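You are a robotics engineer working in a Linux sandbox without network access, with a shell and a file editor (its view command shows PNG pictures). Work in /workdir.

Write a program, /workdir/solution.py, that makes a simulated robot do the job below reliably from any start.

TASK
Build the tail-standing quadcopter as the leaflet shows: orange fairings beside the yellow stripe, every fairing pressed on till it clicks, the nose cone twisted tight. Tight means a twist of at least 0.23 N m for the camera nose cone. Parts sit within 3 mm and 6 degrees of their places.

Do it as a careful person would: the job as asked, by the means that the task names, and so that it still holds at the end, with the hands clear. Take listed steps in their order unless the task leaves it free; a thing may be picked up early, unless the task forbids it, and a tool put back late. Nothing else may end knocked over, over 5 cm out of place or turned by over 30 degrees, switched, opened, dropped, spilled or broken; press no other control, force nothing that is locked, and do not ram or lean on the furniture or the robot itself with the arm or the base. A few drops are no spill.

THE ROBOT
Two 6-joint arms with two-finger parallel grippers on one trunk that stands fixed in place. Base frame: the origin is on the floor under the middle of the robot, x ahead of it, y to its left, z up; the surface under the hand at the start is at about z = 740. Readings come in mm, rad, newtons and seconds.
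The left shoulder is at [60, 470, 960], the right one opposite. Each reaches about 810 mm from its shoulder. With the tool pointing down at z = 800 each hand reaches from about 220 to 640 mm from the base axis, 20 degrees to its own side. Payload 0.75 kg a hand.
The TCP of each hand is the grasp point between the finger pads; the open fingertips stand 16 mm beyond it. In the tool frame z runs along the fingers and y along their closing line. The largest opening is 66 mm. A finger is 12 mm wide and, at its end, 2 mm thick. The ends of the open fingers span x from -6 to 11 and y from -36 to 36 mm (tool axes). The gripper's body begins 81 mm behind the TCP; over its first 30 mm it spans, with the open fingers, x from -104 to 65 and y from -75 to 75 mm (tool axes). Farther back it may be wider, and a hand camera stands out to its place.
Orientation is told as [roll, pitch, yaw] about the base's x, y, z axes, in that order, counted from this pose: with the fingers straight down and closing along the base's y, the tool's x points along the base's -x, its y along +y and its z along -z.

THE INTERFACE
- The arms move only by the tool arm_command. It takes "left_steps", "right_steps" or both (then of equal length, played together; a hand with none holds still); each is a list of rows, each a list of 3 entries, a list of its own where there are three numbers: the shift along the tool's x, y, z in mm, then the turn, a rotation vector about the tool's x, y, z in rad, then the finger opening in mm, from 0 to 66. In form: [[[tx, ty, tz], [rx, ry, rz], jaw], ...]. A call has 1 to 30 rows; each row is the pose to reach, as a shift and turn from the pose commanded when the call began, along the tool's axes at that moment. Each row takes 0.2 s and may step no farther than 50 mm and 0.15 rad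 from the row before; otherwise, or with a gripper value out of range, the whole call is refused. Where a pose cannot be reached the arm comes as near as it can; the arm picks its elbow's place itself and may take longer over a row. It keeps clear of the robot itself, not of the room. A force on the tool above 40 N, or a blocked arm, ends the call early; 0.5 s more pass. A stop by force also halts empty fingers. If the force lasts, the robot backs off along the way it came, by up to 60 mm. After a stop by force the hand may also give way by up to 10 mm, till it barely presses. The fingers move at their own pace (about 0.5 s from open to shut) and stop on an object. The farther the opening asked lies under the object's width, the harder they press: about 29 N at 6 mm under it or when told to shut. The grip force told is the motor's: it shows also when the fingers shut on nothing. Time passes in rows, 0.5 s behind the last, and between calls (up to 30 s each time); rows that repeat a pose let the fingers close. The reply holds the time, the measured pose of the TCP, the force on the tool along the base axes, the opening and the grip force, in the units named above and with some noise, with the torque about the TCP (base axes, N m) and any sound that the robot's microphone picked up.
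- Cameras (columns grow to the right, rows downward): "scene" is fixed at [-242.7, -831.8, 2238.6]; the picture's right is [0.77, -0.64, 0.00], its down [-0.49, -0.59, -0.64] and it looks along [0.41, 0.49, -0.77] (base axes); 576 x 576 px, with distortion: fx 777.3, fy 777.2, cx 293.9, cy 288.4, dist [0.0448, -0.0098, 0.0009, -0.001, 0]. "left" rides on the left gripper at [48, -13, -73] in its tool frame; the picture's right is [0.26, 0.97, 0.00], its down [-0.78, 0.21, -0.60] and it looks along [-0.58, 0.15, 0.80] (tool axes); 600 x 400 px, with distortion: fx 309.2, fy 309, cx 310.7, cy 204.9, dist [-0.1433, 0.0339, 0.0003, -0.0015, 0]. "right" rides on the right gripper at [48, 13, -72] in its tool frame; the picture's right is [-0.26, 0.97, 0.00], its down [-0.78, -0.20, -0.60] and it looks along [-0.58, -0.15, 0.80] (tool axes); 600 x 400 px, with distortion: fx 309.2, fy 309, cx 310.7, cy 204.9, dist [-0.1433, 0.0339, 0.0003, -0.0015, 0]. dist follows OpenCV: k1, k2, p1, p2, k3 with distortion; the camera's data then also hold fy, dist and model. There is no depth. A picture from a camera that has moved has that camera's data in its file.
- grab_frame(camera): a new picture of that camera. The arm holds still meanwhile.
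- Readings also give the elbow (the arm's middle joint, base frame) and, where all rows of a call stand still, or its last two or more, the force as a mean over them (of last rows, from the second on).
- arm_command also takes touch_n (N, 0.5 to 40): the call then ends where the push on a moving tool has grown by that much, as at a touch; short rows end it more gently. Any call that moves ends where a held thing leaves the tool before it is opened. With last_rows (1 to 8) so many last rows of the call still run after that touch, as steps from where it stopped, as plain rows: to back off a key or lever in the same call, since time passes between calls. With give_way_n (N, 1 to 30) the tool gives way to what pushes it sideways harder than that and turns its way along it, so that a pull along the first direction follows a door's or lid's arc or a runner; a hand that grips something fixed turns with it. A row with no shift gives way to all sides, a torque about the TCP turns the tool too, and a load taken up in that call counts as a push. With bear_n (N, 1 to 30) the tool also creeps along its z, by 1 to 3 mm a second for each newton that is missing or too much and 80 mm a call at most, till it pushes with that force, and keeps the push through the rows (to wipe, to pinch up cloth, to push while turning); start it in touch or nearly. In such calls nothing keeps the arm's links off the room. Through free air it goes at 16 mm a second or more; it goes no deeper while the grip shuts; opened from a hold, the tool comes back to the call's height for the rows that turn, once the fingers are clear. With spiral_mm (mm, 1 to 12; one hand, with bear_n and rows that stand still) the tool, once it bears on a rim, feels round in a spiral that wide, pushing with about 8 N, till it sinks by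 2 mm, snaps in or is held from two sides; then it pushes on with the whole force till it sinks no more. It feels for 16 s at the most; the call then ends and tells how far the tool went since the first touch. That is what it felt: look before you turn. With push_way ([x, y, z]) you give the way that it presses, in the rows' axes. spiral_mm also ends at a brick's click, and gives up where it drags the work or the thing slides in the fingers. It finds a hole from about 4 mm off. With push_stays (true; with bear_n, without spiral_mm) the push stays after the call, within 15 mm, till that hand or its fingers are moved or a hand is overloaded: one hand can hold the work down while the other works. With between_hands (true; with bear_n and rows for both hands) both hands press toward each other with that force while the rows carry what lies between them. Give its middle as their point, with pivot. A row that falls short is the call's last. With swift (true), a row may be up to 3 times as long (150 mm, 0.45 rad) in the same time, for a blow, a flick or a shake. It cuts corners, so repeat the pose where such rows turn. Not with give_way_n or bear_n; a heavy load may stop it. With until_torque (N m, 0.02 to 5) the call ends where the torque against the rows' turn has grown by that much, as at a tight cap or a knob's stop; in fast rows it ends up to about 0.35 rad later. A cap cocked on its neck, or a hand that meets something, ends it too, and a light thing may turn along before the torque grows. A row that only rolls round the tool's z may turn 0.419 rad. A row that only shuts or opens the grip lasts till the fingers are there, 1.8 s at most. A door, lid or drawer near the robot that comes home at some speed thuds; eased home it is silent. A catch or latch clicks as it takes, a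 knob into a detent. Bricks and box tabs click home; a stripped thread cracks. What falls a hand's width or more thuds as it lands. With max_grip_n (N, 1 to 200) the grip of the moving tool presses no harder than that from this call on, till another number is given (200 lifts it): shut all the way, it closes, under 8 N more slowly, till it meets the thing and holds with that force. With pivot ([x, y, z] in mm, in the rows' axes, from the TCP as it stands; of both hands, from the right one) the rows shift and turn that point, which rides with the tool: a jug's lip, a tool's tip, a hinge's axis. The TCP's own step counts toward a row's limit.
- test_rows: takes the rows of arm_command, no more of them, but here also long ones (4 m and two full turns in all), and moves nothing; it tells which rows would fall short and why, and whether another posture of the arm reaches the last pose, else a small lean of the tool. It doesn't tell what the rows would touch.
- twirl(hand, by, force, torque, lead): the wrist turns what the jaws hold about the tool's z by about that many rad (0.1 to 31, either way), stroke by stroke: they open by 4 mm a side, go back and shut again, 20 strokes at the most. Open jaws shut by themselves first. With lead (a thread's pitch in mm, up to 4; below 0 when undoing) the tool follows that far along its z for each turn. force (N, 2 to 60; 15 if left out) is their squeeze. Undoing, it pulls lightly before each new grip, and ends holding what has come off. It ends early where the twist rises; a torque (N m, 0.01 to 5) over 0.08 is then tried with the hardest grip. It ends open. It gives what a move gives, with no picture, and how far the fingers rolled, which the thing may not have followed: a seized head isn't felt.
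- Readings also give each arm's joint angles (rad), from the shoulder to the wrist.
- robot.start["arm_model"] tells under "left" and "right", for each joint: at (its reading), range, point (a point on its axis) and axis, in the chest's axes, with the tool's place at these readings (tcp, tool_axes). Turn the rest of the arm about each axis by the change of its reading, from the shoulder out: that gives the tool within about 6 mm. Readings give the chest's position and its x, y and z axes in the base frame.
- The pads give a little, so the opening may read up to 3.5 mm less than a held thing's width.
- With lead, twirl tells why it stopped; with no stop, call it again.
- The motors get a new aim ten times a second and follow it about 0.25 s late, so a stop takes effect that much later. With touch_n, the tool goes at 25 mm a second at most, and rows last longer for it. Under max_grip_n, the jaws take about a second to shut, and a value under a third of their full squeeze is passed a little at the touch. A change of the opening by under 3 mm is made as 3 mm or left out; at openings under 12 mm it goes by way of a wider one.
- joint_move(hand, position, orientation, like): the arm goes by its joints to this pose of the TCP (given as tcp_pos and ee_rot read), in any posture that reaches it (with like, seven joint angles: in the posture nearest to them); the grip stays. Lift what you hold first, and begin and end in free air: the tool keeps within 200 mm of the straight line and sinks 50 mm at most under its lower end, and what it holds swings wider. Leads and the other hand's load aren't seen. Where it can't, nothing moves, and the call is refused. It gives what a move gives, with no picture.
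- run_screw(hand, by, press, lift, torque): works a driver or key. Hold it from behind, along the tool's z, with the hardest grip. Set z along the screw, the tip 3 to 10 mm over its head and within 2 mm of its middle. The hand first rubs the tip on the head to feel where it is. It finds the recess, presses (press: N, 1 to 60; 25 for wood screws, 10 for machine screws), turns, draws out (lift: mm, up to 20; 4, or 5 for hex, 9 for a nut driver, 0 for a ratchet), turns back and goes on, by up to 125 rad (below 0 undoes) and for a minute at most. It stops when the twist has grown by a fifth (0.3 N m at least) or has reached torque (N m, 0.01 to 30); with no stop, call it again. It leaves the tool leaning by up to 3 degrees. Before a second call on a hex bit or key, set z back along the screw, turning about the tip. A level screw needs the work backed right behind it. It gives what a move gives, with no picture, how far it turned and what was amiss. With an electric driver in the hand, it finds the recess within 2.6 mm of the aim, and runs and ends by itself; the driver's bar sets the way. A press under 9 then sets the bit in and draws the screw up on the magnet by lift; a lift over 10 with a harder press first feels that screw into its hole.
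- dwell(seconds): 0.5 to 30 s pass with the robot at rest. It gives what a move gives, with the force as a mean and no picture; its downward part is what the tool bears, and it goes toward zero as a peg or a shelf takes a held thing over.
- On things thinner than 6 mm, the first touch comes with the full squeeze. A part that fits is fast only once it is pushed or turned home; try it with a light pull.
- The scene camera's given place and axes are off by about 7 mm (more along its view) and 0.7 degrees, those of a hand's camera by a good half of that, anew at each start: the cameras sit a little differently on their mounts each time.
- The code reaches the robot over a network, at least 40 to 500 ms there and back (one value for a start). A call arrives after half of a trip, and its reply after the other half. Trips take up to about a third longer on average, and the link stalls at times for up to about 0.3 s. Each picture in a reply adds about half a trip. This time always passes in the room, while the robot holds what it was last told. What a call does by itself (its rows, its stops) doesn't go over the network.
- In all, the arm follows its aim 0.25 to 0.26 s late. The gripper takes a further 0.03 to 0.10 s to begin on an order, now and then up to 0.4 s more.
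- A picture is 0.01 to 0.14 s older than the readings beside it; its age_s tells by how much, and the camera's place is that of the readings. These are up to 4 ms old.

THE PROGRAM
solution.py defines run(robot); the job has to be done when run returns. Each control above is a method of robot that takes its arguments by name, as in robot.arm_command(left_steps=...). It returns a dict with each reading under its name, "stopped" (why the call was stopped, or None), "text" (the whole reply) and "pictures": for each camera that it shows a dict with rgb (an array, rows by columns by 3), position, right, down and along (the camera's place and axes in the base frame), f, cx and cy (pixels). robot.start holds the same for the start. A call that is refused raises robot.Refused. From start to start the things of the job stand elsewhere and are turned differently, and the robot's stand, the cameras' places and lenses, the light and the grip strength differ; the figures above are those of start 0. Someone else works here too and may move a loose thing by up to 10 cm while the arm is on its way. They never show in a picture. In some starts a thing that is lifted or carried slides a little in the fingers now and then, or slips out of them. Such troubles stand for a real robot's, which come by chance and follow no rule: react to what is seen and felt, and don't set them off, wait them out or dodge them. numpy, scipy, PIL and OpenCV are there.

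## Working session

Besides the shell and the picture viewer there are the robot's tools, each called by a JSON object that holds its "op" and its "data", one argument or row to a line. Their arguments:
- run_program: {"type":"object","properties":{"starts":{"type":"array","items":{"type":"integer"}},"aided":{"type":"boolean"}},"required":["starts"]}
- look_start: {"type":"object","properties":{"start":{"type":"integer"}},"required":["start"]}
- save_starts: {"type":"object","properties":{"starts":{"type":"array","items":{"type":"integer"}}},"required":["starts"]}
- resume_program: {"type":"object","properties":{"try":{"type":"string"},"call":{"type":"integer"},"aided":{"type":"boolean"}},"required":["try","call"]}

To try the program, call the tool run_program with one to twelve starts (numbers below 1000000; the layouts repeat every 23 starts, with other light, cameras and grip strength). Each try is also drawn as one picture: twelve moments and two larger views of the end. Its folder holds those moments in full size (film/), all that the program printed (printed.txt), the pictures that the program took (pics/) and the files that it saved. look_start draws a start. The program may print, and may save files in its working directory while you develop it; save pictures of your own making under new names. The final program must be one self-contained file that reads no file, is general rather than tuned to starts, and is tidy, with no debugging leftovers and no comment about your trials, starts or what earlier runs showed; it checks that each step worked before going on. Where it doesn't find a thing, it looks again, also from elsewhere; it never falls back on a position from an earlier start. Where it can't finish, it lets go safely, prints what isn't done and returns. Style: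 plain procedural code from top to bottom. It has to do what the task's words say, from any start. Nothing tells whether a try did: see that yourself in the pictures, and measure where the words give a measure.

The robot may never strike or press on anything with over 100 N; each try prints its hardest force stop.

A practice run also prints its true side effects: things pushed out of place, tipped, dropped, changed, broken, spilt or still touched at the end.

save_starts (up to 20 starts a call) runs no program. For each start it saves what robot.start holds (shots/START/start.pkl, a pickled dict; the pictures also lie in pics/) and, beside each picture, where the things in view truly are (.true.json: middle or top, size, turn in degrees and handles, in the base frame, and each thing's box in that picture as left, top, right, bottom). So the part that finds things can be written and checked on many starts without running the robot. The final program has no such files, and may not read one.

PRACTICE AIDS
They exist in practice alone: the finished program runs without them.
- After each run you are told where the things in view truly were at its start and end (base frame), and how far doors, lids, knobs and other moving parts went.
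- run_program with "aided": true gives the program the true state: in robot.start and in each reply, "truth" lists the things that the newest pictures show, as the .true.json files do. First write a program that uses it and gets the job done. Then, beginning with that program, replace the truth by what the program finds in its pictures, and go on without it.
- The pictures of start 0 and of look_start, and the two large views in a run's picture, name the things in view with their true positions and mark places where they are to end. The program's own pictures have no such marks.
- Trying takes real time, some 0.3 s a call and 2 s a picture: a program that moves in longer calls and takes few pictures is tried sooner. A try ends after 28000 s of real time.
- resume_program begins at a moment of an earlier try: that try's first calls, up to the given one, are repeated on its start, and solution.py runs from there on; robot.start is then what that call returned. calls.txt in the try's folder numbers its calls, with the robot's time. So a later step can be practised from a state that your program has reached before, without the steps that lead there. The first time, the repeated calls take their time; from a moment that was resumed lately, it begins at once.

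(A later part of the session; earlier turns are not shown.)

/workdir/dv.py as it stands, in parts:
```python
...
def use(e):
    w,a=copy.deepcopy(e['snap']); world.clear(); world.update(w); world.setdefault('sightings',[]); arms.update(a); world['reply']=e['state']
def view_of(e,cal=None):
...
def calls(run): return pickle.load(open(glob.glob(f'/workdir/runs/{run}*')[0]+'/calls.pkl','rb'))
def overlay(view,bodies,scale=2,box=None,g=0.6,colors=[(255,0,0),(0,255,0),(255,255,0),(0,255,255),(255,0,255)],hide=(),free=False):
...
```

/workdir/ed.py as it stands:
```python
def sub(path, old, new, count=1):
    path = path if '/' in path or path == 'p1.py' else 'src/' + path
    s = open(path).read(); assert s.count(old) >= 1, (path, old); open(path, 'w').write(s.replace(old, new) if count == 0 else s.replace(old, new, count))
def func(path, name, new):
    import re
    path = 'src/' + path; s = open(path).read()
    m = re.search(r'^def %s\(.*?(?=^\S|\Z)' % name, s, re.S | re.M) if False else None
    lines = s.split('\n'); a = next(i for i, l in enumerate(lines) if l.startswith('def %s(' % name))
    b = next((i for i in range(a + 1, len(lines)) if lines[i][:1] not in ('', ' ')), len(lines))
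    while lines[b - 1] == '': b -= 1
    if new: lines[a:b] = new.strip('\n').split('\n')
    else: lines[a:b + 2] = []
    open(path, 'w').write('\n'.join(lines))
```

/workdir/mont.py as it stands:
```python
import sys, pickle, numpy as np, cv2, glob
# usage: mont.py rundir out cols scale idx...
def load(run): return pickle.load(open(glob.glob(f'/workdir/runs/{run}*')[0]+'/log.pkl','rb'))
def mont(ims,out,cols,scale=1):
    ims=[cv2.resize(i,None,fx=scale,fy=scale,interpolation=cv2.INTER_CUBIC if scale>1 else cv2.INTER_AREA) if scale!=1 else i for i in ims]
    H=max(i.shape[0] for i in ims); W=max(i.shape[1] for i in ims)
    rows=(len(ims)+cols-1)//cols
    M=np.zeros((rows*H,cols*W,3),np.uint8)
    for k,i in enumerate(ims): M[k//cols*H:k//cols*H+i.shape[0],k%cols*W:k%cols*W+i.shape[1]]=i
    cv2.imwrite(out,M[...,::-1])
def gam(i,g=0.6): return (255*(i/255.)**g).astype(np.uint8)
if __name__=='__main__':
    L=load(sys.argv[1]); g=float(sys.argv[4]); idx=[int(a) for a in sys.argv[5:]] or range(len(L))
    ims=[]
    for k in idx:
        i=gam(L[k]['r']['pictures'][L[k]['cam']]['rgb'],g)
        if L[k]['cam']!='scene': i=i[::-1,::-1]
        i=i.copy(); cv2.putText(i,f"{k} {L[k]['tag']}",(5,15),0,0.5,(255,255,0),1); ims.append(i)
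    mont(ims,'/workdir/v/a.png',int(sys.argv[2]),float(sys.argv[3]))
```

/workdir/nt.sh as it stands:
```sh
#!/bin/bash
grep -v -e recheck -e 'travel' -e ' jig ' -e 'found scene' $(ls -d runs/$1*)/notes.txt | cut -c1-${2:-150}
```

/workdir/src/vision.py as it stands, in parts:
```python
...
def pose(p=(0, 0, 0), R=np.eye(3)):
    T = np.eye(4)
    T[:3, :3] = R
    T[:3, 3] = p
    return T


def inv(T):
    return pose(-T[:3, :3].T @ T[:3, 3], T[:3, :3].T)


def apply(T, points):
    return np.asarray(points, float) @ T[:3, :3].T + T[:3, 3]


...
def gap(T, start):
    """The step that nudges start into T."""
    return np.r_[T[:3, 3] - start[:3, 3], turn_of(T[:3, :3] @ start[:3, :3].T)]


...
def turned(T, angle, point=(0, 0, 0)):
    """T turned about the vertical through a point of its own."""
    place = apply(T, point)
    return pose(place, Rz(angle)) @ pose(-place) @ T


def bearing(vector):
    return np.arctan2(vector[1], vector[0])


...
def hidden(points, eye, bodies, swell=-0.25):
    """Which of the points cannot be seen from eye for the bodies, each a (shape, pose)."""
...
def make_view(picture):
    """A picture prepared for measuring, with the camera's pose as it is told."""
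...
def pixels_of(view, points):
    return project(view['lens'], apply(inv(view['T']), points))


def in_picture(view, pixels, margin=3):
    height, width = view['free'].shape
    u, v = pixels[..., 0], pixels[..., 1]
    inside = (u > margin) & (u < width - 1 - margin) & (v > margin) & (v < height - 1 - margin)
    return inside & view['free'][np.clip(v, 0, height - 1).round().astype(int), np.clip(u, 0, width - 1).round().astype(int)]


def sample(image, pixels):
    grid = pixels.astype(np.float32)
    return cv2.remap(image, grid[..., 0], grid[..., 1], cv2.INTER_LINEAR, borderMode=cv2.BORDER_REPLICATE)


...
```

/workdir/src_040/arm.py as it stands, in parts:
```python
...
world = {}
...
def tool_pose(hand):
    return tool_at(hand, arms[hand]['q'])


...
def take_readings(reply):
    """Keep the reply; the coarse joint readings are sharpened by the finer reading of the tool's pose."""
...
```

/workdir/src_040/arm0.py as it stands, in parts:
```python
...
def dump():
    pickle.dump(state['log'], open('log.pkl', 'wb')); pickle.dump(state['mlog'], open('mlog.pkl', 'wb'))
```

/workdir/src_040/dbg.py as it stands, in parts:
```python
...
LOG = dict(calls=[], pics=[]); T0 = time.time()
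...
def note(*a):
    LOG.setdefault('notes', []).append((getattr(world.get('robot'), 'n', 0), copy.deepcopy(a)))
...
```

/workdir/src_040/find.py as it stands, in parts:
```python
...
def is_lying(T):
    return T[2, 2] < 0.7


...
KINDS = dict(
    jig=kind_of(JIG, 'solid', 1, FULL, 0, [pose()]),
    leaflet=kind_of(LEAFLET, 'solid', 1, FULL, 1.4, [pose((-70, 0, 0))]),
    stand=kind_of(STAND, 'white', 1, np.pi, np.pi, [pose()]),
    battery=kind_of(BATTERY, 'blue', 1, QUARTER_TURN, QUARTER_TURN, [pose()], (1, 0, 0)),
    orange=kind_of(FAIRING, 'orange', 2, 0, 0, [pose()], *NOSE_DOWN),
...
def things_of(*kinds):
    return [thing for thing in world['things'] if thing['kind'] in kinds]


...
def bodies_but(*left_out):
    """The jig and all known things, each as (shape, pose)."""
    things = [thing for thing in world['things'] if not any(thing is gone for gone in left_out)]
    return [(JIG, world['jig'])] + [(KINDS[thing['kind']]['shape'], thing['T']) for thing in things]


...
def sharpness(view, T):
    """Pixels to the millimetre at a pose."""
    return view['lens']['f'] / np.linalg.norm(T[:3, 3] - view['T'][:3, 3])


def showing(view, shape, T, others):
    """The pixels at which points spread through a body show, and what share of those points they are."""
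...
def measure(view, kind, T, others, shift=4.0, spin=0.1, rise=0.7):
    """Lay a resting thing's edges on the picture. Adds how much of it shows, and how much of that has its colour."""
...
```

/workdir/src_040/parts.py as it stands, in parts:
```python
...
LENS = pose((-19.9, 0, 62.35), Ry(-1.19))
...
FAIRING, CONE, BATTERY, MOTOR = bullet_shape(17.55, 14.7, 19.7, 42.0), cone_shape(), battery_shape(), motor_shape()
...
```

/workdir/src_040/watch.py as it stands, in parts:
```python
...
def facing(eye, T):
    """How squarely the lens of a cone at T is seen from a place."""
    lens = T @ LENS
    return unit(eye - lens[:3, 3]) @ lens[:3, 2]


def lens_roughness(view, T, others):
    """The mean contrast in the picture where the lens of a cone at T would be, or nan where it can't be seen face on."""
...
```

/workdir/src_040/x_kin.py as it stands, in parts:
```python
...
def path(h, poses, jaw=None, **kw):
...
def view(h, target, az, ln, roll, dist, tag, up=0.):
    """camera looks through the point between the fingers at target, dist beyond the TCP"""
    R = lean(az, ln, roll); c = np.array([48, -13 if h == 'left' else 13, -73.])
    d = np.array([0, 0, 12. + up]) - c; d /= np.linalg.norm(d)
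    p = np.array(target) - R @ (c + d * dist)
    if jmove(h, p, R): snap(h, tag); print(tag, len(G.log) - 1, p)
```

View /workdir/v/a.png

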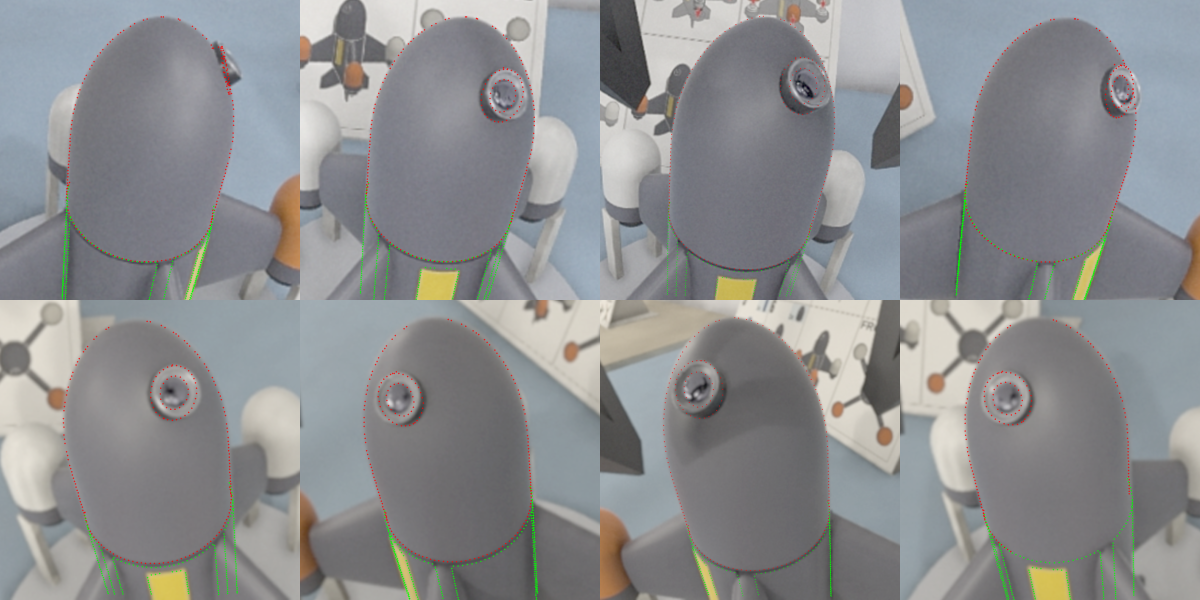

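```bash
cd /workdir && cat > q25.py <<'EOF'
from dv import *
for run in sorted(os.path.basename(d) for a in sys.argv[1:] for d in glob.glob('runs/'+a+'*') if os.path.exists(d+'/log.pkl')):
    lines=[l.split() for l in open('runs/%s/notes.txt'%run)]
    S=[l for l in lines if l[1]=='stroke']
    if not S: continue
    N=[int(l[0]) for l in lines if l[1]=='twist' and int(l[0])<int(S[0][0])]; h=S[0][2]
    e=[e for e in load(run) if e['n']<N[0]][-1]; use(e); world.update(copy.deepcopy(e['after'])[0]); cone=things_of('cone')[0]
    C={c['n']:c for c in calls(run)}; out=[]
    for n in range(N[0]-2,N[0]+6):
        take_readings(C[n]['r']); T=tool_pose(h)
        if n==N[0]-2: grip=inv(T)@cone['T']
        G=T@grip; d=gap(G,cone['T']); out.append('%4.1f/%3.1f/%3.1f'%(d[2],np.hypot(*d[:2]),np.degrees(np.hypot(*d[3:5]))))
    print(run,h[0],'%.1f'%(cone['T'][2,3]-world['jig'][2,3]),' '.join(out),S[-1][4])
EOF
python3 q25.py 040 036 034
```

```text
034_start70 r 133.9  0.0/0.0/0.0 -0.1/0.2/0.0  0.1/0.9/0.2 -0.0/1.3/0.2 -0.1/1.3/0.3 -0.6/0.9/0.1 -0.6/1.1/0.3 -0.8/1.0/0.1 -1.84
034_start71 l 134.0  0.0/0.0/0.0 -0.7/0.7/0.1 -0.8/0.9/0.2 -0.9/0.8/0.1 -1.1/0.8/0.2 -1.5/0.8/0.2 -1.6/1.0/0.2 -1.6/0.9/0.2 -3.42
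034_start72 r 134.3  0.0/0.0/0.0 -0.0/0.8/0.1 -0.1/0.9/0.2 -0.2/1.3/0.3 -0.3/1.1/0.3 -0.6/1.0/0.4 -0.7/1.0/0.3 -0.8/1.1/0.3 -2.00
034_start81 l 134.4  0.0/0.0/0.0 -0.8/0.7/0.0 -0.9/1.0/0.2 -1.0/1.0/0.3 -1.1/1.0/0.2 -1.2/0.9/0.1 -1.4/0.8/0.0 -1.5/0.9/0.1 -2.31
034_start90 l 134.0  0.0/0.0/0.0 -1.5/0.6/0.3 -1.7/0.8/0.1 -1.9/0.7/0.3 -1.9/0.7/0.2 -1.9/0.9/0.3 -2.0/1.0/0.3 -2.3/0.9/0.3 0.69
036_start101 r 134.2  0.0/0.0/0.0 -0.3/0.4/0.1 -0.2/0.4/0.4 -0.3/0.4/0.5 -0.8/0.3/0.3 -0.9/0.3/0.2 -0.7/0.3/0.3 -0.9/0.3/0.4 -1.04
036_start104 r 134.6  0.0/0.0/0.0  0.0/0.4/0.0 -0.6/0.6/0.2 -0.8/0.6/0.1 -0.8/0.6/0.2 -1.0/0.4/0.1 -1.1/0.6/0.2 -1.4/0.5/0.1 -2.18
036_start106 l 134.5 -0.0/0.0/0.0 -0.3/0.6/0.2 -0.2/0.5/0.2 -0.6/0.5/0.0 -0.6/0.7/0.0 -0.7/0.6/0.3 -1.1/0.9/0.2 -1.3/0.9/0.1 0.23
036_start107 l 134.2  0.0/0.0/0.0 -0.1/0.5/0.0 -0.6/0.5/0.0 -0.7/0.6/0.0 -0.6/0.6/0.1 -0.7/0.7/0.3 -1.0/0.5/0.0 -1.1/1.2/0.3 -11.44
036_start108 r 134.0  0.0/0.0/0.0 -2.6/1.1/0.4 -2.5/0.9/0.6 -2.6/1.0/0.5 -2.7/0.9/0.5 -3.0/1.1/0.6 -3.1/1.0/0.5 -3.6/1.2/0.4 -0.61
036_start109 r 133.8  0.0/0.0/0.0 -0.2/0.4/0.2 -0.4/0.8/0.2 -0.5/0.9/0.2 -0.6/0.8/0.2 -0.8/0.7/0.3 -0.9/0.5/0.3 -1.1/0.8/0.3 -3.47
036_start110 l 134.3  0.0/0.0/0.0 -0.1/0.6/0.1 -0.3/0.7/0.3 -0.3/0.7/0.2 -0.5/0.4/0.2 -0.6/0.1/0.1 -0.8/0.1/0.1 -0.9/0.1/0.3 -0.18
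036_start118 r 134.2  0.0/0.0/0.0 -0.1/0.4/0.2 -0.2/0.5/0.2 -0.3/0.5/0.3 -0.7/0.4/0.2 -0.7/0.6/0.2 -1.0/0.5/0.4 -1.3/0.6/0.4 -3.41
040_start138 l 134.2  0.0/0.0/0.0 -0.6/0.6/0.1 -0.9/0.8/0.1 -1.0/0.9/0.0 -1.1/0.9/0.3 -1.4/1.1/0.0 -1.5/1.1/0.1 -1.3/1.4/0.2 -0.54
040_start140 l 134.7 -0.0/0.0/0.0 -0.2/0.2/0.0 -0.3/0.6/0.1 -0.4/0.6/0.1 -0.5/1.0/0.1 -0.7/0.7/0.1 -0.9/0.6/0.1 -1.1/0.9/0.1 -1.13
040_start142 l 134.1  0.0/0.0/0.0 -0.5/1.1/0.2 -0.5/1.2/0.3 -0.7/1.0/0.5 -0.8/0.8/0.4 -0.8/0.6/0.4 -0.8/1.0/0.5 -1.1/0.9/0.3 -2.27
040_start148 r 134.2  0.0/0.0/0.0 -0.9/0.2/0.1 -0.8/0.2/0.1 -0.9/0.4/0.2 -1.3/0.1/0.1 -1.1/0.4/0.2 -1.4/0.2/0.1 -1.5/0.4/0.1 0.68
040_start151 r 133.7  0.0/0.0/0.0 -0.3/0.7/0.1 -0.1/0.7/0.1 -0.1/0.7/0.3  0.1/0.9/0.3 -0.1/1.0/0.2 -0.6/1.0/0.3 -0.7/0.7/0.2 -16.08
040_start153 r 133.7  0.0/0.0/0.0 -3.1/1.2/0.3 -2.9/0.7/0.2 -3.1/0.6/0.2 -3.6/0.8/0.1 -3.7/1.3/0.4 -3.9/1.2/0.3 -3.7/1.3/0.4 -2.46
040_start159 l 134.2  0.0/0.0/0.0 -0.2/0.2/0.0 -0.4/0.3/0.2 -0.7/0.5/0.2 -0.8/0.4/0.2 -0.7/0.2/0.1 -1.0/0.1/0.2 -1.1/0.2/0.1 -1.94
```

```bash
cd /workdir && for s in 148 151 159 153 138 140 142; do echo "== $s"; grep -E " (LOST|replan|not sighted|not placeable|no station|held up|set aside|!!|gone|reconsidered)" runs/040_start$s/notes.txt | grep -v "heard: snap" | cut -c1-140; grep -E " probe " runs/040_start$s/notes.txt | awk '{printf "%s ", $3}'; echo; grep -E " MOVE " runs/040_start$s/notes.txt | awk '{printf "%s:%s%s>%s ", $1, $3, substr($4,1,1), substr($5,2,5)}'; echo; done
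```

```text
== 148
47 gone battery [709.3 -117.7 739.1] 0.36
129 held up [-0.4 0.6 52.7] 7.66
575 replan battery [1.0 0.5 -2.2 -0.00 -0.00 0.03] inf
609 replan cone [-0.16 -0.3 0.5 -0.00 0.00 -0.01] inf
(slot,0) (slot,3) (slot,1) (slot,2) (ring,2) (ring,0) (ring,0) (ring,3) (ring,3) (ring,1) (ring,2) (cap,0) (cap,3) (cap,1) (cap,2) (bay,0) (nose,0) 
55:wingl>table 76:wingr>slot, 107:wingl>slot, 136:wingl>table 155:wingl>slot, 184:wingl>table 205:wingr>slot, 242:motorr>ring, 267:motorl>ring, 307:motorr>ring, 348:motorr>ring, 374:motorr>ring, 407:whiter>table 426:whitel>cap,0 459:whiter>cap,3 487:oranger>table 507:orangel>cap,1 543:oranger>cap,2 573:batteryr>bay,0 577:batteryr>bay,0 607:coner>nose, 611:coner>nose, 
== 151
75 replan wing [0.5 -0.18 -1.0 -0.00 -0.00 0.00] inf
(slot,0) (slot,3) (slot,1) (slot,2) (ring,2) (ring,0) (ring,3) (ring,1) (ring,2) (cap,0) (cap,3) (cap,3) (cap,3) (cap,3) (cap,1) (cap,2) (bay,0) (bay,0) (nose,0) 
52:wingl>table 71:wingr>slot, 77:wingr>slot, 107:wingl>slot, 134:wingl>slot, 166:wingl>table 185:wingr>slot, 215:motorr>ring, 239:motorl>ring, 264:motorr>ring, 288:motorr>ring, 311:motorr>ring, 340:whiter>table 360:whitel>cap,0 390:whiter>cap,3 444:oranger>cap,1 478:oranger>cap,2 506:batteryr>bay,0 546:coner>nose, 
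== 159
276 held up [1.5 1.4 15.6] 6.99
487 no station
487 set aside (table,570,-180,60,z1.0) 1.19
(slot,0) (slot,3) (slot,1) (slot,2) (ring,0) (ring,3) (ring,1) (ring,2) (cap,0) (cap,3) (cap,1) (cap,2) (bay,0) (bay,0) (bay,0) (bay,0) (bay,0) (bay,0) (bay,0) (nose,0) 
52:wingl>table 74:wingr>slot, 106:wingl>slot, 133:wingl>slot, 170:wingl>table 191:wingr>slot, 220:motorl>ring, 251:motorr>ring, 283:motorr>ring, 305:motorr>ring, 334:whiter>table 354:whitel>cap,0 384:whiter>cap,3 419:oranger>cap,1 449:oranger>cap,2 478:batteryr>table 498:batteryr>bay,0 581:coner>nose, 
== 153
23 gone leaflet [671.4 104.2 740.4] 0.32
99 !! stopped in row 1 (right hand): the force on the tool passed its limit at 40 N (the readings are from after the 
301 not sighted motor
305 not sighted motor
309 not sighted motor
313 not sighted motor
609 held up [0.5 1.1 43.4] 4.74
611 held up [0.7 1.5 35.9] 5.11
613 held up [0.9 1.6 29.0] 5.42
626 held up [0.4 0.5 32.8] 7.88
635 replan cone [0.9 -0.17 -0.3 -0.00 0.00 0.6] 1.10
704 replan cone [0.05 0.3 0.4 0.00 -0.00 -3.0] inf
711 replan cone [0.10 -1.2 0.04 0.00 -0.00 -2.7] inf
718 replan cone [-0.22 1.3 -0.18 0.00 0.00 -0.9] 0.40
722 replan cone [0.24 -0.3 0.3 0.00 -0.00 -2.7] inf
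729 replan cone [-0.07 -0.6 -0.8 0.00 -0.00 -2.3] inf
734 replan cone [-0.11 0.7 0.4 -0.00 -0.00 2.3] inf
(slot,0) (slot,3) (slot,3) (slot,3) (slot,1) (slot,2) (ring,0) (ring,3) (ring,3) (ring,1) (ring,2) (cap,0) (cap,3) (cap,1) (cap,2) (bay,0) (bay,0) (nose,0) (nose,0) (nose,0) 
51:batteryr>table 72:whiter>table 90:oranger>table 111:wingr>slot, 143:wingl>slot, 191:wingl>table 211:wingl>slot, 244:wingl>table 263:wingr>slot, 298:motorl>ring, 303:motorl>ring, 307:motorl>ring, 311:motorl>ring, 315:motorl>ring, 340:motorr>ring, 380:motorr>ring, 405:motorr>ring, 436:whiter>table 456:whitel>cap,0 492:whiter>cap,3 525:orangel>cap,1 555:oranger>cap,2 585:batteryr>bay,0 633:coner>nose, 637:coner>nose, 679:coner>table 701:conel>nose, 706:coner>nose, 713:conel>nose, 720:conel>nose, 724:coner>nose, 731:conel>nose, 736:coner>nose, 
== 138
549 held up [0.6 0.6 31.1] 4.64
(slot,0) (slot,3) (slot,1) (slot,2) (ring,0) (ring,0) (ring,3) (ring,1) (ring,2) (cap,0) (cap,3) (cap,1) (cap,2) (bay,0) (bay,0) (bay,0) (nose,0) 
54:wingl>table 73:wingr>slot, 112:wingl>slot, 142:wingl>table 164:wingl>slot, 197:wingl>table 219:wingr>slot, 248:motorl>ring, 285:motorr>ring, 314:motorr>ring, 339:motorr>ring, 365:whiter>table 385:whitel>cap,0 418:whiter>cap,3 450:oranger>cap,1 484:oranger>cap,2 517:batteryr>bay,0 556:coner>nose, 
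== 140
27 gone stand [393.6 -146.3 741.2] 0.58
27 gone white [519.9 -174.1 741.2] 0.59
27 gone orange [515.4 -237.0 740.6] 0.36
27 gone battery [662.5 -188.0 739.0] 0.40
27 gone white [495.0 -310.6 740.8] 0.35
27 gone cone [707.2 -256.9 740.2] 0.26
31 gone white [467.1 -317.4 740.7] 0.88
58 gone orange [487.3 -253.6 739.3] 0.71
246 gone white [499.4 -191.5 739.9] 0.57
(slot,0) (slot,3) (slot,1) (slot,2) (ring,0) (ring,3) (ring,1) (ring,2) (cap,0) (cap,3) (cap,1) (cap,2) (bay,0) (nose,0) 
59:wingl>table 79:wingr>slot, 116:wingl>slot, 143:wingl>table 164:wingl>slot, 192:wingl>table 212:wingr>slot, 242:motorl>ring, 269:motorr>ring, 301:motorl>ring, 334:motorr>ring, 359:whiter>table 378:whitel>cap,0 411:whiter>cap,3 441:oranger>cap,1 472:oranger>table 494:oranger>cap,2 523:batteryr>bay,0 550:coner>nose, 
== 142
(slot,0) (slot,3) (slot,1) (slot,2) (ring,0) (ring,3) (ring,3) (ring,1) (ring,1) (ring,2) (cap,0) (cap,3) (cap,1) (cap,2) (bay,0) (nose,0) 
52:wingl>table 71:wingr>slot, 103:wingl>table 122:wingl>slot, 152:wingl>slot, 188:wingl>table 208:wingr>slot, 240:motorl>ring, 271:motorr>ring, 314:motorr>ring, 351:motorr>ring, 378:whiter>table 401:whitel>cap,0 432:whiter>cap,3 469:oranger>cap,1 501:oranger>cap,2 534:batteryr>bay,0 561:coner>nose, 
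```

```bash
cd /workdir && ./nt.sh 040_start153 150 | awk '($1>=90 && $1<=111) || ($1>=296 && $1<=320) || ($1>=633 && $1<=745)' | grep -v -e fuselage -e "hover"
```

```text
90 MOVE orange right (table,350,-60,0,z1.0) 12.10 39.00 [641.6 -51.3 740.4]
99 !! stopped in row 1 (right hand): the force on the tool passed its limit at 40 N (the readings are from after the 
99 gripped orange right 33.50 27.70
102 held orange [-0.8 0.9 -0.6 0.01 0.03 0.01] 0.23 13.99
104 held orange [1.0 3.4 -0.9 0.06 -0.00 0.00] 0.59 43.00
111 MOVE wing right (slot,0) 1.83 45.00 [398.5 126.7 740.2]
297 seated wing (slot,2) [-0.19 0.5 -0.16 0.00] 0.62 0.91 0.80
297 fitted (slot,2) True True [-0.19 0.5 -0.16 0.00 0.00 0.00]
298 CP 10 open 615.90
298 MOVE motor left (ring,0) 0.44 46.00 [342.2 -193.1 779.9]
301 seated motor (stand,0) [-2.1 0.11 -0.9 -0.00] 0.26 1.00 0.32
301 not sighted motor
303 CP 10 open 631.50
303 MOVE motor left (ring,0) 1.01 40.00 [342.2 -193.1 779.9]
305 seated motor (stand,0) [-1.1 0.8 -0.4 -0.00] 0.26 1.00 0.34
305 not sighted motor
307 CP 10 open 638.60
307 MOVE motor left (ring,0) 1.54 51.00 [342.2 -193.1 779.9]
309 seated motor (stand,0) [-1.9 -0.19 -1.1 -0.00] 0.27 1.00 0.30
309 not sighted motor
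311 CP 10 open 646.10
311 MOVE motor left (ring,0) 2.12 56.00 [342.2 -193.1 779.9]
313 seated motor (stand,0) [-2.4 0.5 -0.3 0.00] 0.27 1.00 0.34
313 not sighted motor
315 CP 10 open 653.10
315 MOVE motor left (ring,0) 3.33 62.00 [342.2 -193.1 779.9]
317 seated motor (stand,0) [-2.5 -1.6 -0.5 -0.00] 0.48 0.99 0.34
319 seated motor (stand,0) [-2.6 2.5 -1.4 -0.00] 0.63 1.00 0.28
633 CP 1 open 1325.20
633 MOVE cone right (nose,0) 0.34 40.00 [692.2 -258.0 740.7]
635 lens True 34.07 0.58
635 replan cone [0.9 -0.17 -0.3 -0.00 0.00 0.6] 1.10
637 CP 1 open 1334.20
637 MOVE cone right (nose,0) 0.73 33.00 [693.1 -258.2 740.4]
639 lens True 34.44 0.79
641 lens True 33.13 0.79
644 gripped cone right 54.90 28.20
646 held cone [-0.5 0.23 -0.05 0.00 -0.00 -0.01] 0.75 132.36
648 held cone [-0.06 0.04 -0.02 0.00 0.00 -0.01] 0.76 136.06
661 held cone [-0.7 0.4 0.00 0.01 0.02 -0.01] 0.58 102.38
661 probe (nose,0) 0 [1.8 -1.8 5.2] [2.3 2.6 6.6]
667 held cone [-0.06 0.04 0.02 0.00 0.00 0.00] 0.71 125.05
667 probe (nose,0) 0 [-0.3 -0.3 3.7] [2.3 2.3 3.9]
667 release (nose,0) [0.3 -0.3 3.7]
671 seated cone (nose,0) [0.06 -0.10 2.1 0.02] 0.78 0.94 0.81
671 lens True 92.09 0.79
673 seated cone (nose,0) [0.10 0.6 1.7 0.05] 0.70 0.97 0.79
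673 lens False -29.32 -0.01
676 seated cone (nose,0) [0.06 0.13 2.0 -0.01] 0.71 0.91 0.84
676 lens True 20.30 0.49
678 seated cone (nose,0) [-0.22 0.21 2.7 -1.3] 0.57 0.86 0.81
678 lens False -84.29 0.01
678 fitted (nose,0) True False [-0.24 0.21 2.7 -0.00 -0.00 -3.1]
679 CP 1 open 1424.10
679 MOVE cone right (table,295,0,0,z1.0) 3.52 33.00 [528.3 1.2 875.0]
682 seated cone (nose,0) [-0.16 0.3 2.3 -3.0] 0.68 0.87 0.79
682 lens False -80.99 0.01
684 seated cone (nose,0) [-0.05 0.04 2.5 3.1] 0.71 0.98 0.80
684 lens False -93.53 -0.31
688 gripped cone right 54.90 28.30
690 held cone [-0.10 0.04 -0.03 0.01 0.01 -0.00] 0.70 97.88
693 held cone [0.06 0.04 -0.12 0.00 -0.00 0.00] 0.69 96.36
701 CP 1 open 1475.60
701 MOVE cone left (nose,0) 0.78 33.00 [295.2 -0.7 740.2]
704 lens True -174.75 0.51
704 replan cone [0.05 0.3 0.4 0.00 -0.00 -3.0] inf
706 CP 1 open 1492.50
706 MOVE cone right (nose,0) 1.33 33.00 [295.2 -0.5 740.6]
709 lens True -171.68 0.40
711 lens True 32.87 -0.00
711 replan cone [0.10 -1.2 0.04 0.00 -0.00 -2.7] inf
713 CP 1 open 1512.20
713 MOVE cone left (nose,0) 1.73 33.00 [295.3 -1.7 740.6]
716 lens False 33.14 -0.39
718 lens True -20.90 0.21
718 replan cone [-0.22 1.3 -0.18 0.00 0.00 -0.9] 0.40
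720 CP 1 open 1532.50
720 MOVE cone left (nose,0) 2.42 33.00 [295.1 -0.4 740.4]
722 lens True -175.29 0.56
722 replan cone [0.24 -0.3 0.3 0.00 -0.00 -2.7] inf
724 CP 1 open 1540.50
724 MOVE cone right (nose,0) 2.89 33.00 [295.3 -0.7 740.7]
727 lens False -173.36 0.21
729 lens True 55.47 0.59
729 replan cone [-0.07 -0.6 -0.8 0.00 -0.00 -2.3] inf
731 CP 1 open 1560.00
731 MOVE cone left (nose,0) 3.29 33.00 [295.3 -1.3 739.9]
734 lens True -173.50 0.37
734 replan cone [-0.11 0.7 0.4 -0.00 -0.00 2.3] inf
736 CP 1 open 1576.90
736 MOVE cone right (nose,0) 3.94 33.00 [295.2 -0.7 740.3]
739 lens True -174.57 0.65
741 lens True -175.86 0.60
744 gripped cone right 54.60 28.20
```

```bash
cd /workdir && cat q20.py | head -5; cat > q26.py <<'EOF'
from dv import *
run=sys.argv[1]; L=load(run); ims=[]
for n in map(int,sys.argv[2:]):
    e=min(L,key=lambda e:abs(e['n']-n)); v=view_of(e); world.update(copy.deepcopy(e['after'])[0])
    cone=things_of('cone')[0]; others=bodies_but(cone); T0=turned(cone['T'],-bearing(cone['T'][:3,0]))
    r=np.array([lens_roughness(v,turned(T0,a),others) for a in np.arange(60)*np.pi/30])
    print(e['n'],'%.2f'%sharpness(v,T0),' '.join('%d:%.1f'%(6*k,x) for k,x in enumerate(r) if np.isfinite(x)))
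    p=apply(cone['T'],[0,0,40]); w=min(100*sharpness(v,pose(p)),399)
    im=cv2.resize(overlay(v,[(CONE,cone['T'])],3,(p,w,w),0.5),(250,250),interpolation=cv2.INTER_AREA); cv2.putText(im,str(e['n']),(2,12),0,0.45,(255,255,0)); ims.append(im)
mont(ims,'v/a.png',5)
EOF
python3 q26.py 040_start153 635 671 673 676 678 682 711 718 729 739
```

```text
# q20.py RUN n... : crops round the fuselage top with overlays
from dv import *
L={e['n']:e for e in load(sys.argv[1])}; ims=[]
for n in map(int,sys.argv[2:]):
    e=L[n]; v=view_of(e); world.update(copy.deepcopy(e['after'])[0]); arms.update(copy.deepcopy(e['after'])[1]); t=arms[e['cam']]['held']
635 1.48 0:7.4 6:8.5 12:14.3 18:20.0 24:22.2 30:19.8 294:2.8 300:3.2 306:2.4 312:2.7 318:2.4 324:2.2 330:2.4 336:2.0 342:2.4 348:3.3 354:4.5
671 1.46 6:6.0 12:5.2 18:5.1 24:5.1 30:5.5 36:5.3 42:5.5 48:5.7 54:5.7 60:5.7 66:6.7 72:14.1 78:15.7 84:18.3 90:16.4 96:13.5 102:10.2
673 1.31 24:6.9 30:6.3 36:6.3 42:6.4 48:6.2 54:6.7 60:6.8 66:8.2 72:11.9 78:19.2 84:22.5 90:18.8 96:14.8 102:13.9 108:11.8 114:16.7 120:7.8
676 1.38 0:3.3 6:2.6 270:1.2 276:1.5 282:1.5 288:1.9 294:1.9 300:2.2 306:2.4 312:2.3 318:2.8 324:3.1 330:3.6 336:3.7 342:3.8 348:4.4 354:4.5
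678 1.38 0:2.5 6:3.0 12:3.5 18:3.7 24:2.9 30:2.7 36:2.2 42:2.2 48:2.2 54:3.1 60:4.6 324:1.8 330:1.7 336:2.1 342:2.4 348:2.3 354:2.4
682 1.44 0:4.2 6:4.4 12:5.1 18:5.1 24:4.9 30:3.9 36:3.7 42:3.1 48:3.6 54:3.7 60:4.5 66:7.5 330:2.8 336:3.1 342:3.5 348:3.7 354:3.8
711 2.02 78:7.0 84:6.6 90:5.7 96:4.1 102:2.7 108:2.2 114:1.4 120:1.8 126:1.4 132:1.7 138:2.1 144:2.0 150:2.3 156:3.0 162:4.4 168:5.5
718 2.21 222:3.0 228:2.3 234:1.8 240:1.4 246:1.3 252:1.2 258:1.4 264:2.4 270:2.6 276:3.0 282:4.6 288:4.9 294:5.3 300:6.2 306:6.5 312:6.2
729 2.01 60:6.8 66:6.7 72:7.1 78:6.8 84:4.4 90:3.4 96:2.2 102:2.0 108:1.9 114:1.9 120:1.8 126:1.3 132:2.0 138:1.9 144:2.0 150:2.6
739 1.48 90:2.7 96:2.6 102:2.3 108:2.0 114:2.1 120:1.4 126:1.5 132:1.6 138:1.3 144:1.8 150:2.2 156:3.0 162:5.1 168:14.4 174:17.9 180:24.2 186:20.8
```

View /workdir/v/a.png

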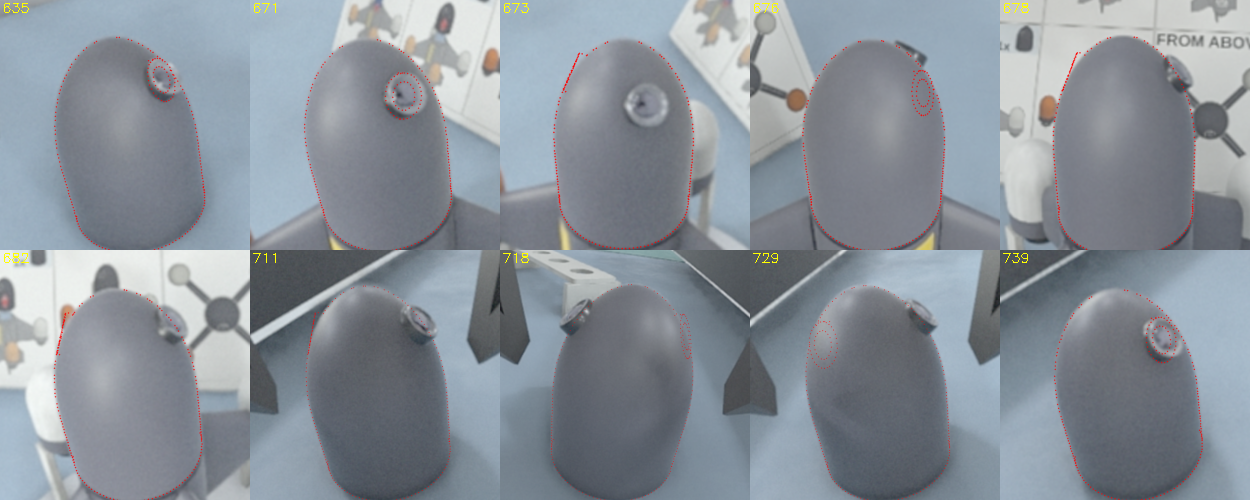

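```bash
cd /workdir && sed -n '/^def make_view/,/^def match/p' src/vision.py | head -150
```

```text
def make_view(picture):
    """A picture prepared for measuring, with the camera's pose as it is told."""
    axes = np.column_stack([picture['right'], picture['down'], picture['along']])
    told = pose(picture['position'], Rotation.from_matrix(axes).as_matrix())
    lens = dict(f=picture['f'], fy=picture.get('fy', picture['f']), cx=picture['cx'], cy=picture['cy'],
                dist=np.asarray(picture.get('dist', np.zeros(5)), float))
    rgb = np.asarray(picture['rgb']).astype(np.float32)
    return dict(rgb=rgb, tone=cv2.GaussianBlur(rgb, (0, 0), 0.6), lens=lens, told=told, T=told.copy(),
                free=np.ones(rgb.shape[:2], bool))


def pixels_of(view, points):
    return project(view['lens'], apply(inv(view['T']), points))


def in_picture(view, pixels, margin=3):
    height, width = view['free'].shape
    u, v = pixels[..., 0], pixels[..., 1]
    inside = (u > margin) & (u < width - 1 - margin) & (v > margin) & (v < height - 1 - margin)
    return inside & view['free'][np.clip(v, 0, height - 1).round().astype(int), np.clip(u, 0, width - 1).round().astype(int)]


def sample(image, pixels):
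    grid = pixels.astype(np.float32)
    return cv2.remap(image, grid[..., 0], grid[..., 1], cv2.INTER_LINEAR, borderMode=cv2.BORDER_REPLICATE)


def outlines(view, shape, T):
    """The polygons in the picture that a body's hulls cover."""
    polygons = []
    for _, middle, radius, corners in shape['hulls']:
        to_camera = inv(view['T']) @ T
        if len(corners) <= 24 and radius > 0.15 * np.linalg.norm(apply(to_camera, middle)):
            share = np.linspace(0, 0.5, 7)[:, None, None, None]
            corners = (corners * share + corners[:, None] * (1 - share)).reshape(-1, 3)
        X = apply(to_camera, corners)
        X = X[X[:, 2] > 0.45 * np.hypot(X[:, 0], X[:, 1])]
        if len(X) > 2:
            polygons.append(cv2.convexHull(project(view['lens'], X).astype(np.float32))[:, 0])
    return polygons


def filled(polygons, size):
    mask = np.zeros(size, np.uint8)
    for polygon in polygons:
        cv2.fillConvexPoly(mask, np.round(16 * polygon).astype(np.int32), 1, shift=4)
    return mask


def cover(view, bodies):
    return filled([polygon for shape, T in bodies for polygon in outlines(view, shape, T)], view['free'].shape)


def visible_edges(view, shape, T, bodies):
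    """Edge samples of one body that this view should show: indices, points, pixels and normals in the picture."""
    eye = view['T'][:3, 3]
    points, tangents = edges_seen_from(shape, apply(inv(T), eye))
    to_camera = inv(view['T']) @ T
    X = apply(to_camera, points)
    pixels = project(view['lens'], X)
    along = project(view['lens'], X + 0.1 * tangents @ to_camera[:3, :3].T) - pixels
    speed = np.linalg.norm(along, axis=1) * np.linalg.norm(X, axis=1) / (0.1 * view['lens']['f'])
    keep = np.flatnonzero((X[:, 2] > 15) & (speed > 0.2) & in_picture(view, pixels))
    keep = keep[~hidden(apply(T, points[keep]), eye, bodies)]
    return keep, points[keep], pixels[keep], unit(along[keep, ::-1] * [1, -1])


def edge_strength(view, pixels, normals, reach):
    """Contrast across each edge sample, at half-pixel offsets along its normal."""
    offsets = np.arange(-2 * reach - 4, 2 * reach + 5) * 0.5
    line = pixels[:, None] + offsets[None, :, None] * normals[:, None]
    side = normals[:, None, ::-1] * [1, -1]
    tone = sum(sample(view['tone'], line + k * side) for k in (-1.2, 0, 1.2)) / 3
    change = np.linalg.norm(tone[:, 3:] - tone[:, :-3], axis=2) / np.sqrt(3)
    level = (tone[:, 3:] + tone[:, :-3]).mean(2) / 2
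    return (offsets[3:] + offsets[:-3]) / 2, change, level


def find_edges(view, pixels, normals, reach):
    """Offset to the likeliest edge within reach pixels of each sample, and how much to trust it."""
    offsets, change, level = edge_strength(view, pixels, normals, int(np.ceil(reach)))
    middle = change[:, 1:-1]
    clear = np.clip((middle - 1.0) / (4 + 0.06 * level[:, 1:-1]), 0, None)
    peak = (middle >= change[:, :-2]) & (middle > change[:, 2:])
    worth = peak * clear / (1 + 0.5 * clear) * np.exp(-(offsets[1:-1] / reach) ** 2)
    k = worth.argmax(1)
    n = np.arange(len(k))
    a, b, c = change[n, k], change[n, k + 1], change[n, k + 2]
    offset = offsets[k + 1] + 0.5 * np.clip(0.5 * (a - c) / np.minimum(a - 2 * b + c, -1e-6), -0.5, 0.5)
    return offset, np.minimum(clear[n, k], 1) ** 2 * (worth[n, k] > 0)


def pixel_slopes(view, points, normals):
    """How far each point moves along its normal in the picture per mm along the base axes."""
    base = pixels_of(view, points)
    return np.stack([((pixels_of(view, points + 0.01 * axis) - base) * normals).sum(1) / 0.01 for axis in np.eye(3)], 1)


def edge_maps(view, blur):
    """Edge contrast for eight directions of the normal, saturated so that faint edges count too."""
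    if blur not in view:
        tone = cv2.GaussianBlur(view['rgb'], (0, 0), 1.0)
        gx, gy = (cv2.Sobel(tone, cv2.CV_32F, *d, scale=0.125) for d in ((1, 0), (0, 1)))
        xx, xy, yy = (gx * gx).mean(2), (gx * gy).mean(2), (gy * gy).mean(2)
        size = np.sqrt(xx + yy)
        clear = np.clip((size - 0.6) / (1.5 + 0.025 * tone.mean(2)), 0, 1) * view['free']
        angle = 0.5 * np.arctan2(2 * xy, xx - yy)
        maps = [(clear * np.cos(angle - k * np.pi / 8) ** 12).astype(np.float32) for k in range(8)]
        view[blur] = np.array([cv2.GaussianBlur(m, (0, 0), blur) - cv2.GaussianBlur(m, (0, 0), 3 * blur + 3) for m in maps])
    return view[blur]


def edge_score(view, pixels, normals, blur):
    """Mean edge response for sets of samples; the last axis but one runs over the samples."""
    maps = edge_maps(view, blur)
    way = np.round(np.arctan2(normals[..., 1], normals[..., 0]) * 8 / np.pi).astype(int) % 8
    u = np.clip(pixels[..., 0] + 0.5, 0, maps.shape[2] - 1).astype(int)
    v = np.clip(pixels[..., 1] + 0.5, 0, maps.shape[1] - 1).astype(int)
    return (maps[way, v, u] * in_picture(view, pixels, 1)).mean(-1)


def scan(view, shape, poses, shifts, others):
    """The few poses, each moved by the best of the shifts, that lay a body's edges best on those of the picture."""
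    trials = []
    for T in poses:
        _, points, _, normals = visible_edges(view, shape, T, [(shape, T)] + others)
        if len(points) > 20:
            every = len(points) // 120 + 1
            score = edge_score(view, pixels_of(view, apply(T, points[::every]) + shifts[:, None]), normals[::every], 2.0)
            trials.append((score.max(), pose(shifts[score.argmax()]) @ T))
    return [T for _, T in sorted(trials, key=lambda trial: -trial[0])[:8]]


def edge_terms(view, shape, T, bodies, reach):
    """For one body in one view: offsets of the edges found, their weights, and their slopes by a nudge of the body."""
    _, points, pixels, normals = visible_edges(view, shape, T, bodies)
    if len(points) < 6:
        return np.zeros((0, 6)), np.zeros(0), np.zeros(0)
    offsets, weights = find_edges(view, pixels, normals, reach)
    points = apply(T, points)
    slopes = pixel_slopes(view, points, normals)
    return np.c_[slopes, np.cross(points - T[:3, 3], slopes)], offsets, weights


def match(views, shape, T, spread, others=(), reaches=(5, 4, 3, 2, 1.5), guess=None):
```

```bash
cd /workdir && cat > q27.py <<'EOF'
# data set of cone pictures with known lens direction
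from dv import *
out=[]
for run in sorted(os.path.basename(d) for a in sys.argv[1:] for d in glob.glob('runs/'+a+'*') if os.path.exists(d+'/log.pkl')):
    lines=[l.split() for l in open('runs/%s/notes.txt'%run)]
    grips=[int(l[0]) for l in lines if l[1]=='gripped' and l[2]=='cone']; S=[int(l[0]) for l in lines if l[1]=='stroke']
    if not S or not grips: continue
    L=load(run); rel=[int(l[0]) for l in lines if l[1]=='release' and 'nose' in l[2]]; tw=[int(l[0]) for l in lines if l[1]=='twist']
    def coneat(n):
        e=[e for e in L if e['n']<=n][-1]; w=(e.get('after') or e['snap'])[0]; return [t for t in w['things'] if t['kind']=='cone'][0]['T']
    for e in L:
        n=e['n']
        if e['cam']=='scene' or 'after' not in e or n<52: continue
        if n<grips[0]: ref=coneat(grips[0])
        elif rel[-1]<n<tw[0]: ref=coneat(tw[0])
        elif run=='040_start153' and 700<n<744: ref=coneat(744)
        elif run=='040_start153' and 668<n<688: ref=coneat(671)
        elif n>=S[0] and n<=S[0]+5: ref=coneat(S[0]+5)
        else: continue
        c=[t for t in e['after'][0]['things'] if t['kind']=='cone']
        if not c or np.linalg.norm((c[0]['T']-ref)[:3,3])>4 or is_lying(ref): continue
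        v=view_of(e); world.update(copy.deepcopy(e['after'])[0]); cone=things_of('cone')[0]; others=bodies_but(cone)
        if sharpness(v,ref)<0.95 or showing(v,CONE,cone['T'],others)[1]<0.5: continue
        T=turned(cone['T'],bearing(ref[:3,0])-bearing(cone['T'][:3,0]))
        T=measure(v,'cone',T,others,1.0,0.01)['T']
        out.append(dict(run=run,n=n,pic=e['r']['pictures'][e['cam']],Tv=v['T'],free=np.packbits(v['free']),T=T,others=[(KINDS['jig']['shape'] is s and 'jig' or [k for k in KINDS if KINDS[k]['shape'] is s][0],P) for s,P in others]))
    print(run,len(out),flush=True)
pickle.dump(out,open('cones.pkl','wb'))
EOF
python3 q27.py 040 036 034 | tail -3
```

```text
040_start151 256
040_start153 292
040_start159 305
```

```bash
cd /workdir && cat > q28.py <<'EOF'
from dv import *
Ds=pickle.load(open('cones.pkl','rb'))
def prep(d):
    v=make_view(d['pic']); v['T']=d['Tv']; v['free']=np.unpackbits(d['free']).reshape(v['free'].shape)>0
    return v,[(KINDS[k]['shape'],P) for k,P in d['others']]
A=np.arange(12)*np.pi/6
DISC=np.array([(r*np.cos(a+r),r*np.sin(a+r),0.3) for r in (1.5,3.5,5.5,7) for a in A])
def feats(v,T,others):
    lens=T@LENS; pts=apply(lens,DISC); px=pixels_of(v,pts); seen=in_picture(v,px)&~hidden(pts,v['T'][:3,3],others)
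    if facing(v['T'][:3,3],T)<0.62 or seen.mean()<0.8: return [np.nan]*4
    s=sharpness(v,lens)
    if 'g' not in v:
        g=np.log(v['rgb'].mean(2)+4); v['g']=cv2.GaussianBlur(g,(0,0),0.7*s); v['dog']=v['g']-cv2.GaussianBlur(g,(0,0),1.6*s)
    y=sample(v['g'],px[None,seen])[0]; X=np.c_[np.ones(seen.sum()),DISC[seen,:2]]
    r1=y-X@np.linalg.lstsq(X,y,rcond=None)[0]
    d=np.abs(sample(v['dog'],px[None,seen])[0])
    return lens_roughness(v,T,others),100*np.median(np.abs(r1)),100*np.median(d),100*np.mean(d)
if __name__=='__main__':
    R=[]
    for d in Ds:
        v,o=prep(d); F=np.array([feats(v,turned(d['T'],a),o) for a in np.arange(60)*np.pi/30]); R.append((d['run'],d['n'],facing(v['T'][:3,3],d['T']),sharpness(v,d['T']),F))
    pickle.dump(R,open('conef.pkl','wb'))
EOF
time python3 q28.py; cat > q29.py <<'EOF'
import pickle,numpy as np,warnings
warnings.simplefilter('ignore'); np.set_printoptions(precision=2,suppress=True,linewidth=200)
R=pickle.load(open('conef.pkl','rb'))
far=np.abs((np.arange(60)+30)%60-30)>6
for j in range(4):
    pos=[(F[0,j],F[0,j]/np.nanmin(F[:,j]),F[0,j]/np.nanpercentile(F[:,j],25),r,n) for r,n,f,s,F in R if np.isfinite(F[0,j]) and np.isfinite(F[:,j]).sum()>7]
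    neg=[(np.nanmax(F[far,j]),np.nanmax(F[far,j])/np.nanmin(F[:,j]),np.nanmax(F[far,j])/np.nanpercentile(F[:,j],25),r,n) for r,n,f,s,F in R if np.isfinite(F[far,j]).sum()>3 and np.isfinite(F[:,j]).sum()>7]
    print('feature',j,len(pos),len(neg))
    for k in range(3):
        print('  pos',np.percentile([p[k] for p in pos],[0,2,5,10,50]),' neg',np.percentile([p[k] for p in neg],[50,90,95,98,100]))
    print('  ',[p[3:] for p in sorted(pos)[:4]],[p[3:] for p in sorted(neg)[-4:]])
EOF
python3 q29.py
```

```text
feature 0 199 239
  pos [10.54 12.14 13.24 14.94 21.84]  neg [ 3.72  7.08  7.98  9.9  13.94]
  pos [ 2.47  2.75  3.29  4.07 11.29]  neg [1.7  3.18 3.86 5.26 7.28]
  pos [1.07 2.35 2.68 3.13 7.76]  neg [1.26 2.32 2.96 3.87 4.98]
   [('036_start107', 653), ('036_start109', 712), ('040_start151', 269), ('040_start151', 267)] [('036_start118', 596), ('036_start118', 594), ('034_start70', 606), ('036_start106', 643)]
feature 1 199 239
  pos [ 7.76  8.61  9.91 12.25 20.35]  neg [ 4.78  8.29  9.47 10.94 13.  ]
  pos [ 1.3   3.6   4.19  5.4  13.89]  neg [ 3.64  8.09  9.95 12.42 15.15]
  pos [1.16 1.92 2.33 2.59 7.21]  neg [2.01 4.91 5.71 6.45 8.95]
   [('040_start151', 571), ('040_start151', 573), ('040_start153', 671), ('036_start109', 712)] [('040_start159', 637), ('036_start110', 603), ('036_start106', 342), ('040_start151', 578)]
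feature 2 199 239
  pos [ 5.72  6.92  7.48  8.16 11.87]  neg [1.16 2.56 3.01 3.47 3.94]
  pos [ 1.6   6.57  8.54 10.14 21.04]  neg [ 2.4   4.75  5.84  6.67 12.67]
  pos [ 1.28  3.96  5.42  6.39 12.96]  neg [1.74 3.33 4.18 4.9  5.96]
   [('036_start104', 701), ('036_start118', 438), ('036_start104', 599), ('036_start109', 712)] [('036_start118', 621), ('036_start109', 715), ('036_start107', 743), ('040_start151', 578)]
feature 3 199 239
  pos [ 6.57  8.89  9.69 10.88 15.05]  neg [2.03 3.52 4.05 4.84 7.28]
  pos [ 1.57  5.22  7.74  9.16 18.49]  neg [ 3.04  5.94  6.59  8.01 14.31]
  pos [1.36 2.99 3.56 4.37 9.23]  neg [2.01 4.01 4.65 5.3  6.69]
   [('036_start118', 438), ('040_start151', 267), ('036_start118', 591), ('036_start109', 712)] [('040_start159', 637), ('036_start107', 743), ('036_start104', 701), ('036_start104', 703)]
real	0m25.844s
user	0m26.068s
sys	0m0.116s
```

```bash
cd /workdir && cat > edit12.py <<'EOF'
from ed import *
func('watch.py', 'lens_roughness', '''
def lens_roughness(view, detail, T, others):
    """The picture's detail where the lens of a cone at T would be, or nan where that can't be seen face on."""
    points = apply(T @ LENS, [(r * np.cos(a + r), r * np.sin(a + r), 0.3) for r in (1.5, 3.5, 5.5, 7) for a in np.arange(12) * np.pi / 6])
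    pixels = pixels_of(view, points)
    seen = in_picture(view, pixels) & ~hidden(points, view['T'][:3, 3], others)
    if facing(view['T'][:3, 3], T) < 0.62 or seen.mean() < 0.8:
        return np.nan
    return np.median(sample(detail, pixels[None, seen]))
''')
func('watch.py', 'face_cone', '''
def face_cone(view, cone):
    """Only its lens, the one rough spot on the smooth dome, tells how the cone is turned. Tells whether it was seen face on."""
    others, scale, light = bodies_but(cone), sharpness(view, cone['T'] @ LENS), np.log(view['rgb'].mean(2) + 4)
    detail = np.abs(cv2.GaussianBlur(light, (0, 0), 0.7 * scale) - cv2.GaussianBlur(light, (0, 0), 1.6 * scale))
    poses = [turned(cone['T'], angle) for angle in np.arange(60) * np.pi / 30]
    rough = np.array([lens_roughness(view, detail, T, others) for T in poses])
    seen = (rough > 0.048).any()
    if seen or rough[0] < 0.03:
        starts = (np.nanargmax(rough) + np.arange(-6, 7)) % 60 if seen else np.flatnonzero(np.isnan(rough))[::2]
        starts = [k for k in starts if not rough[k] < 0.6 * np.nanmax(rough)]
        cone['T'] = max((measure(view, 'cone', poses[k], others, 0.5, 0.1) for k in starts), key=evidence)['T']
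    note('lens', seen, np.degrees(bearing(cone['T'][:3, 0])), facing(view['T'][:3, 3], cone['T']))
    return seen and facing(view['T'][:3, 3], cone['T']) > 0.75
''')
EOF
python3 edit12.py && cat > q30.py <<'EOF'
from q28 import *
rng=np.random.default_rng(0); res=[]
for d in Ds:
    v,o=prep(d); world.clear(); world['jig']=o[0][1]
    world['things']=[dict(kind=k,T=P,seat=None) for k,P in d['others'][1:]]; cone=dict(kind='cone',T=turned(d['T'],rng.uniform(-3.1,3.1)*(rng.random()<0.5)),seat=None); world['things'].append(cone)
    a0=np.degrees(gap(cone['T'],d['T'])[5]); LOG['notes']=[]
    ok=face_cone(v,cone); err=np.degrees(gap(cone['T'],d['T'])[5]); f=facing(v['T'][:3,3],d['T']); seen=LOG['notes'][-1][1][1]
    res.append((f,a0,err,ok,seen))
    if (seen and abs(err)>4) or (abs(a0)<1 and abs(err)>4) or (f>0.7 and not seen): print(d['run'],d['n'],'facing %.2f sharp %.2f start %.0f err %.1f'%(f,sharpness(v,d['T']),a0,err),seen,ok)
res=np.array(res,float); print('ok',res[:,3].sum(),'err of ok',np.percentile(np.abs(res[res[:,3]>0,2]),[50,90,99,100]))
EOF
time python3 q30.py
```

```text
Traceback (most recent call last):
  File "/workdir/q30.py", line 7, in <module>
    ok=face_cone(v,cone); err=np.degrees(gap(cone['T'],d['T'])[5]); f=facing(v['T'][:3,3],d['T']); seen=LOG['notes'][-1][1][1]
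  File "watch.py", line 93, in face_cone
  File "watch.py", line 93, in <genexpr>
  File "find.py", line 231, in measure
  File "find.py", line 210, in colour_share
  File "find.py", line 69, in tints
KeyError: 'camera'

real	0m0.724s
user	0m0.959s
sys	0m0.143s
```

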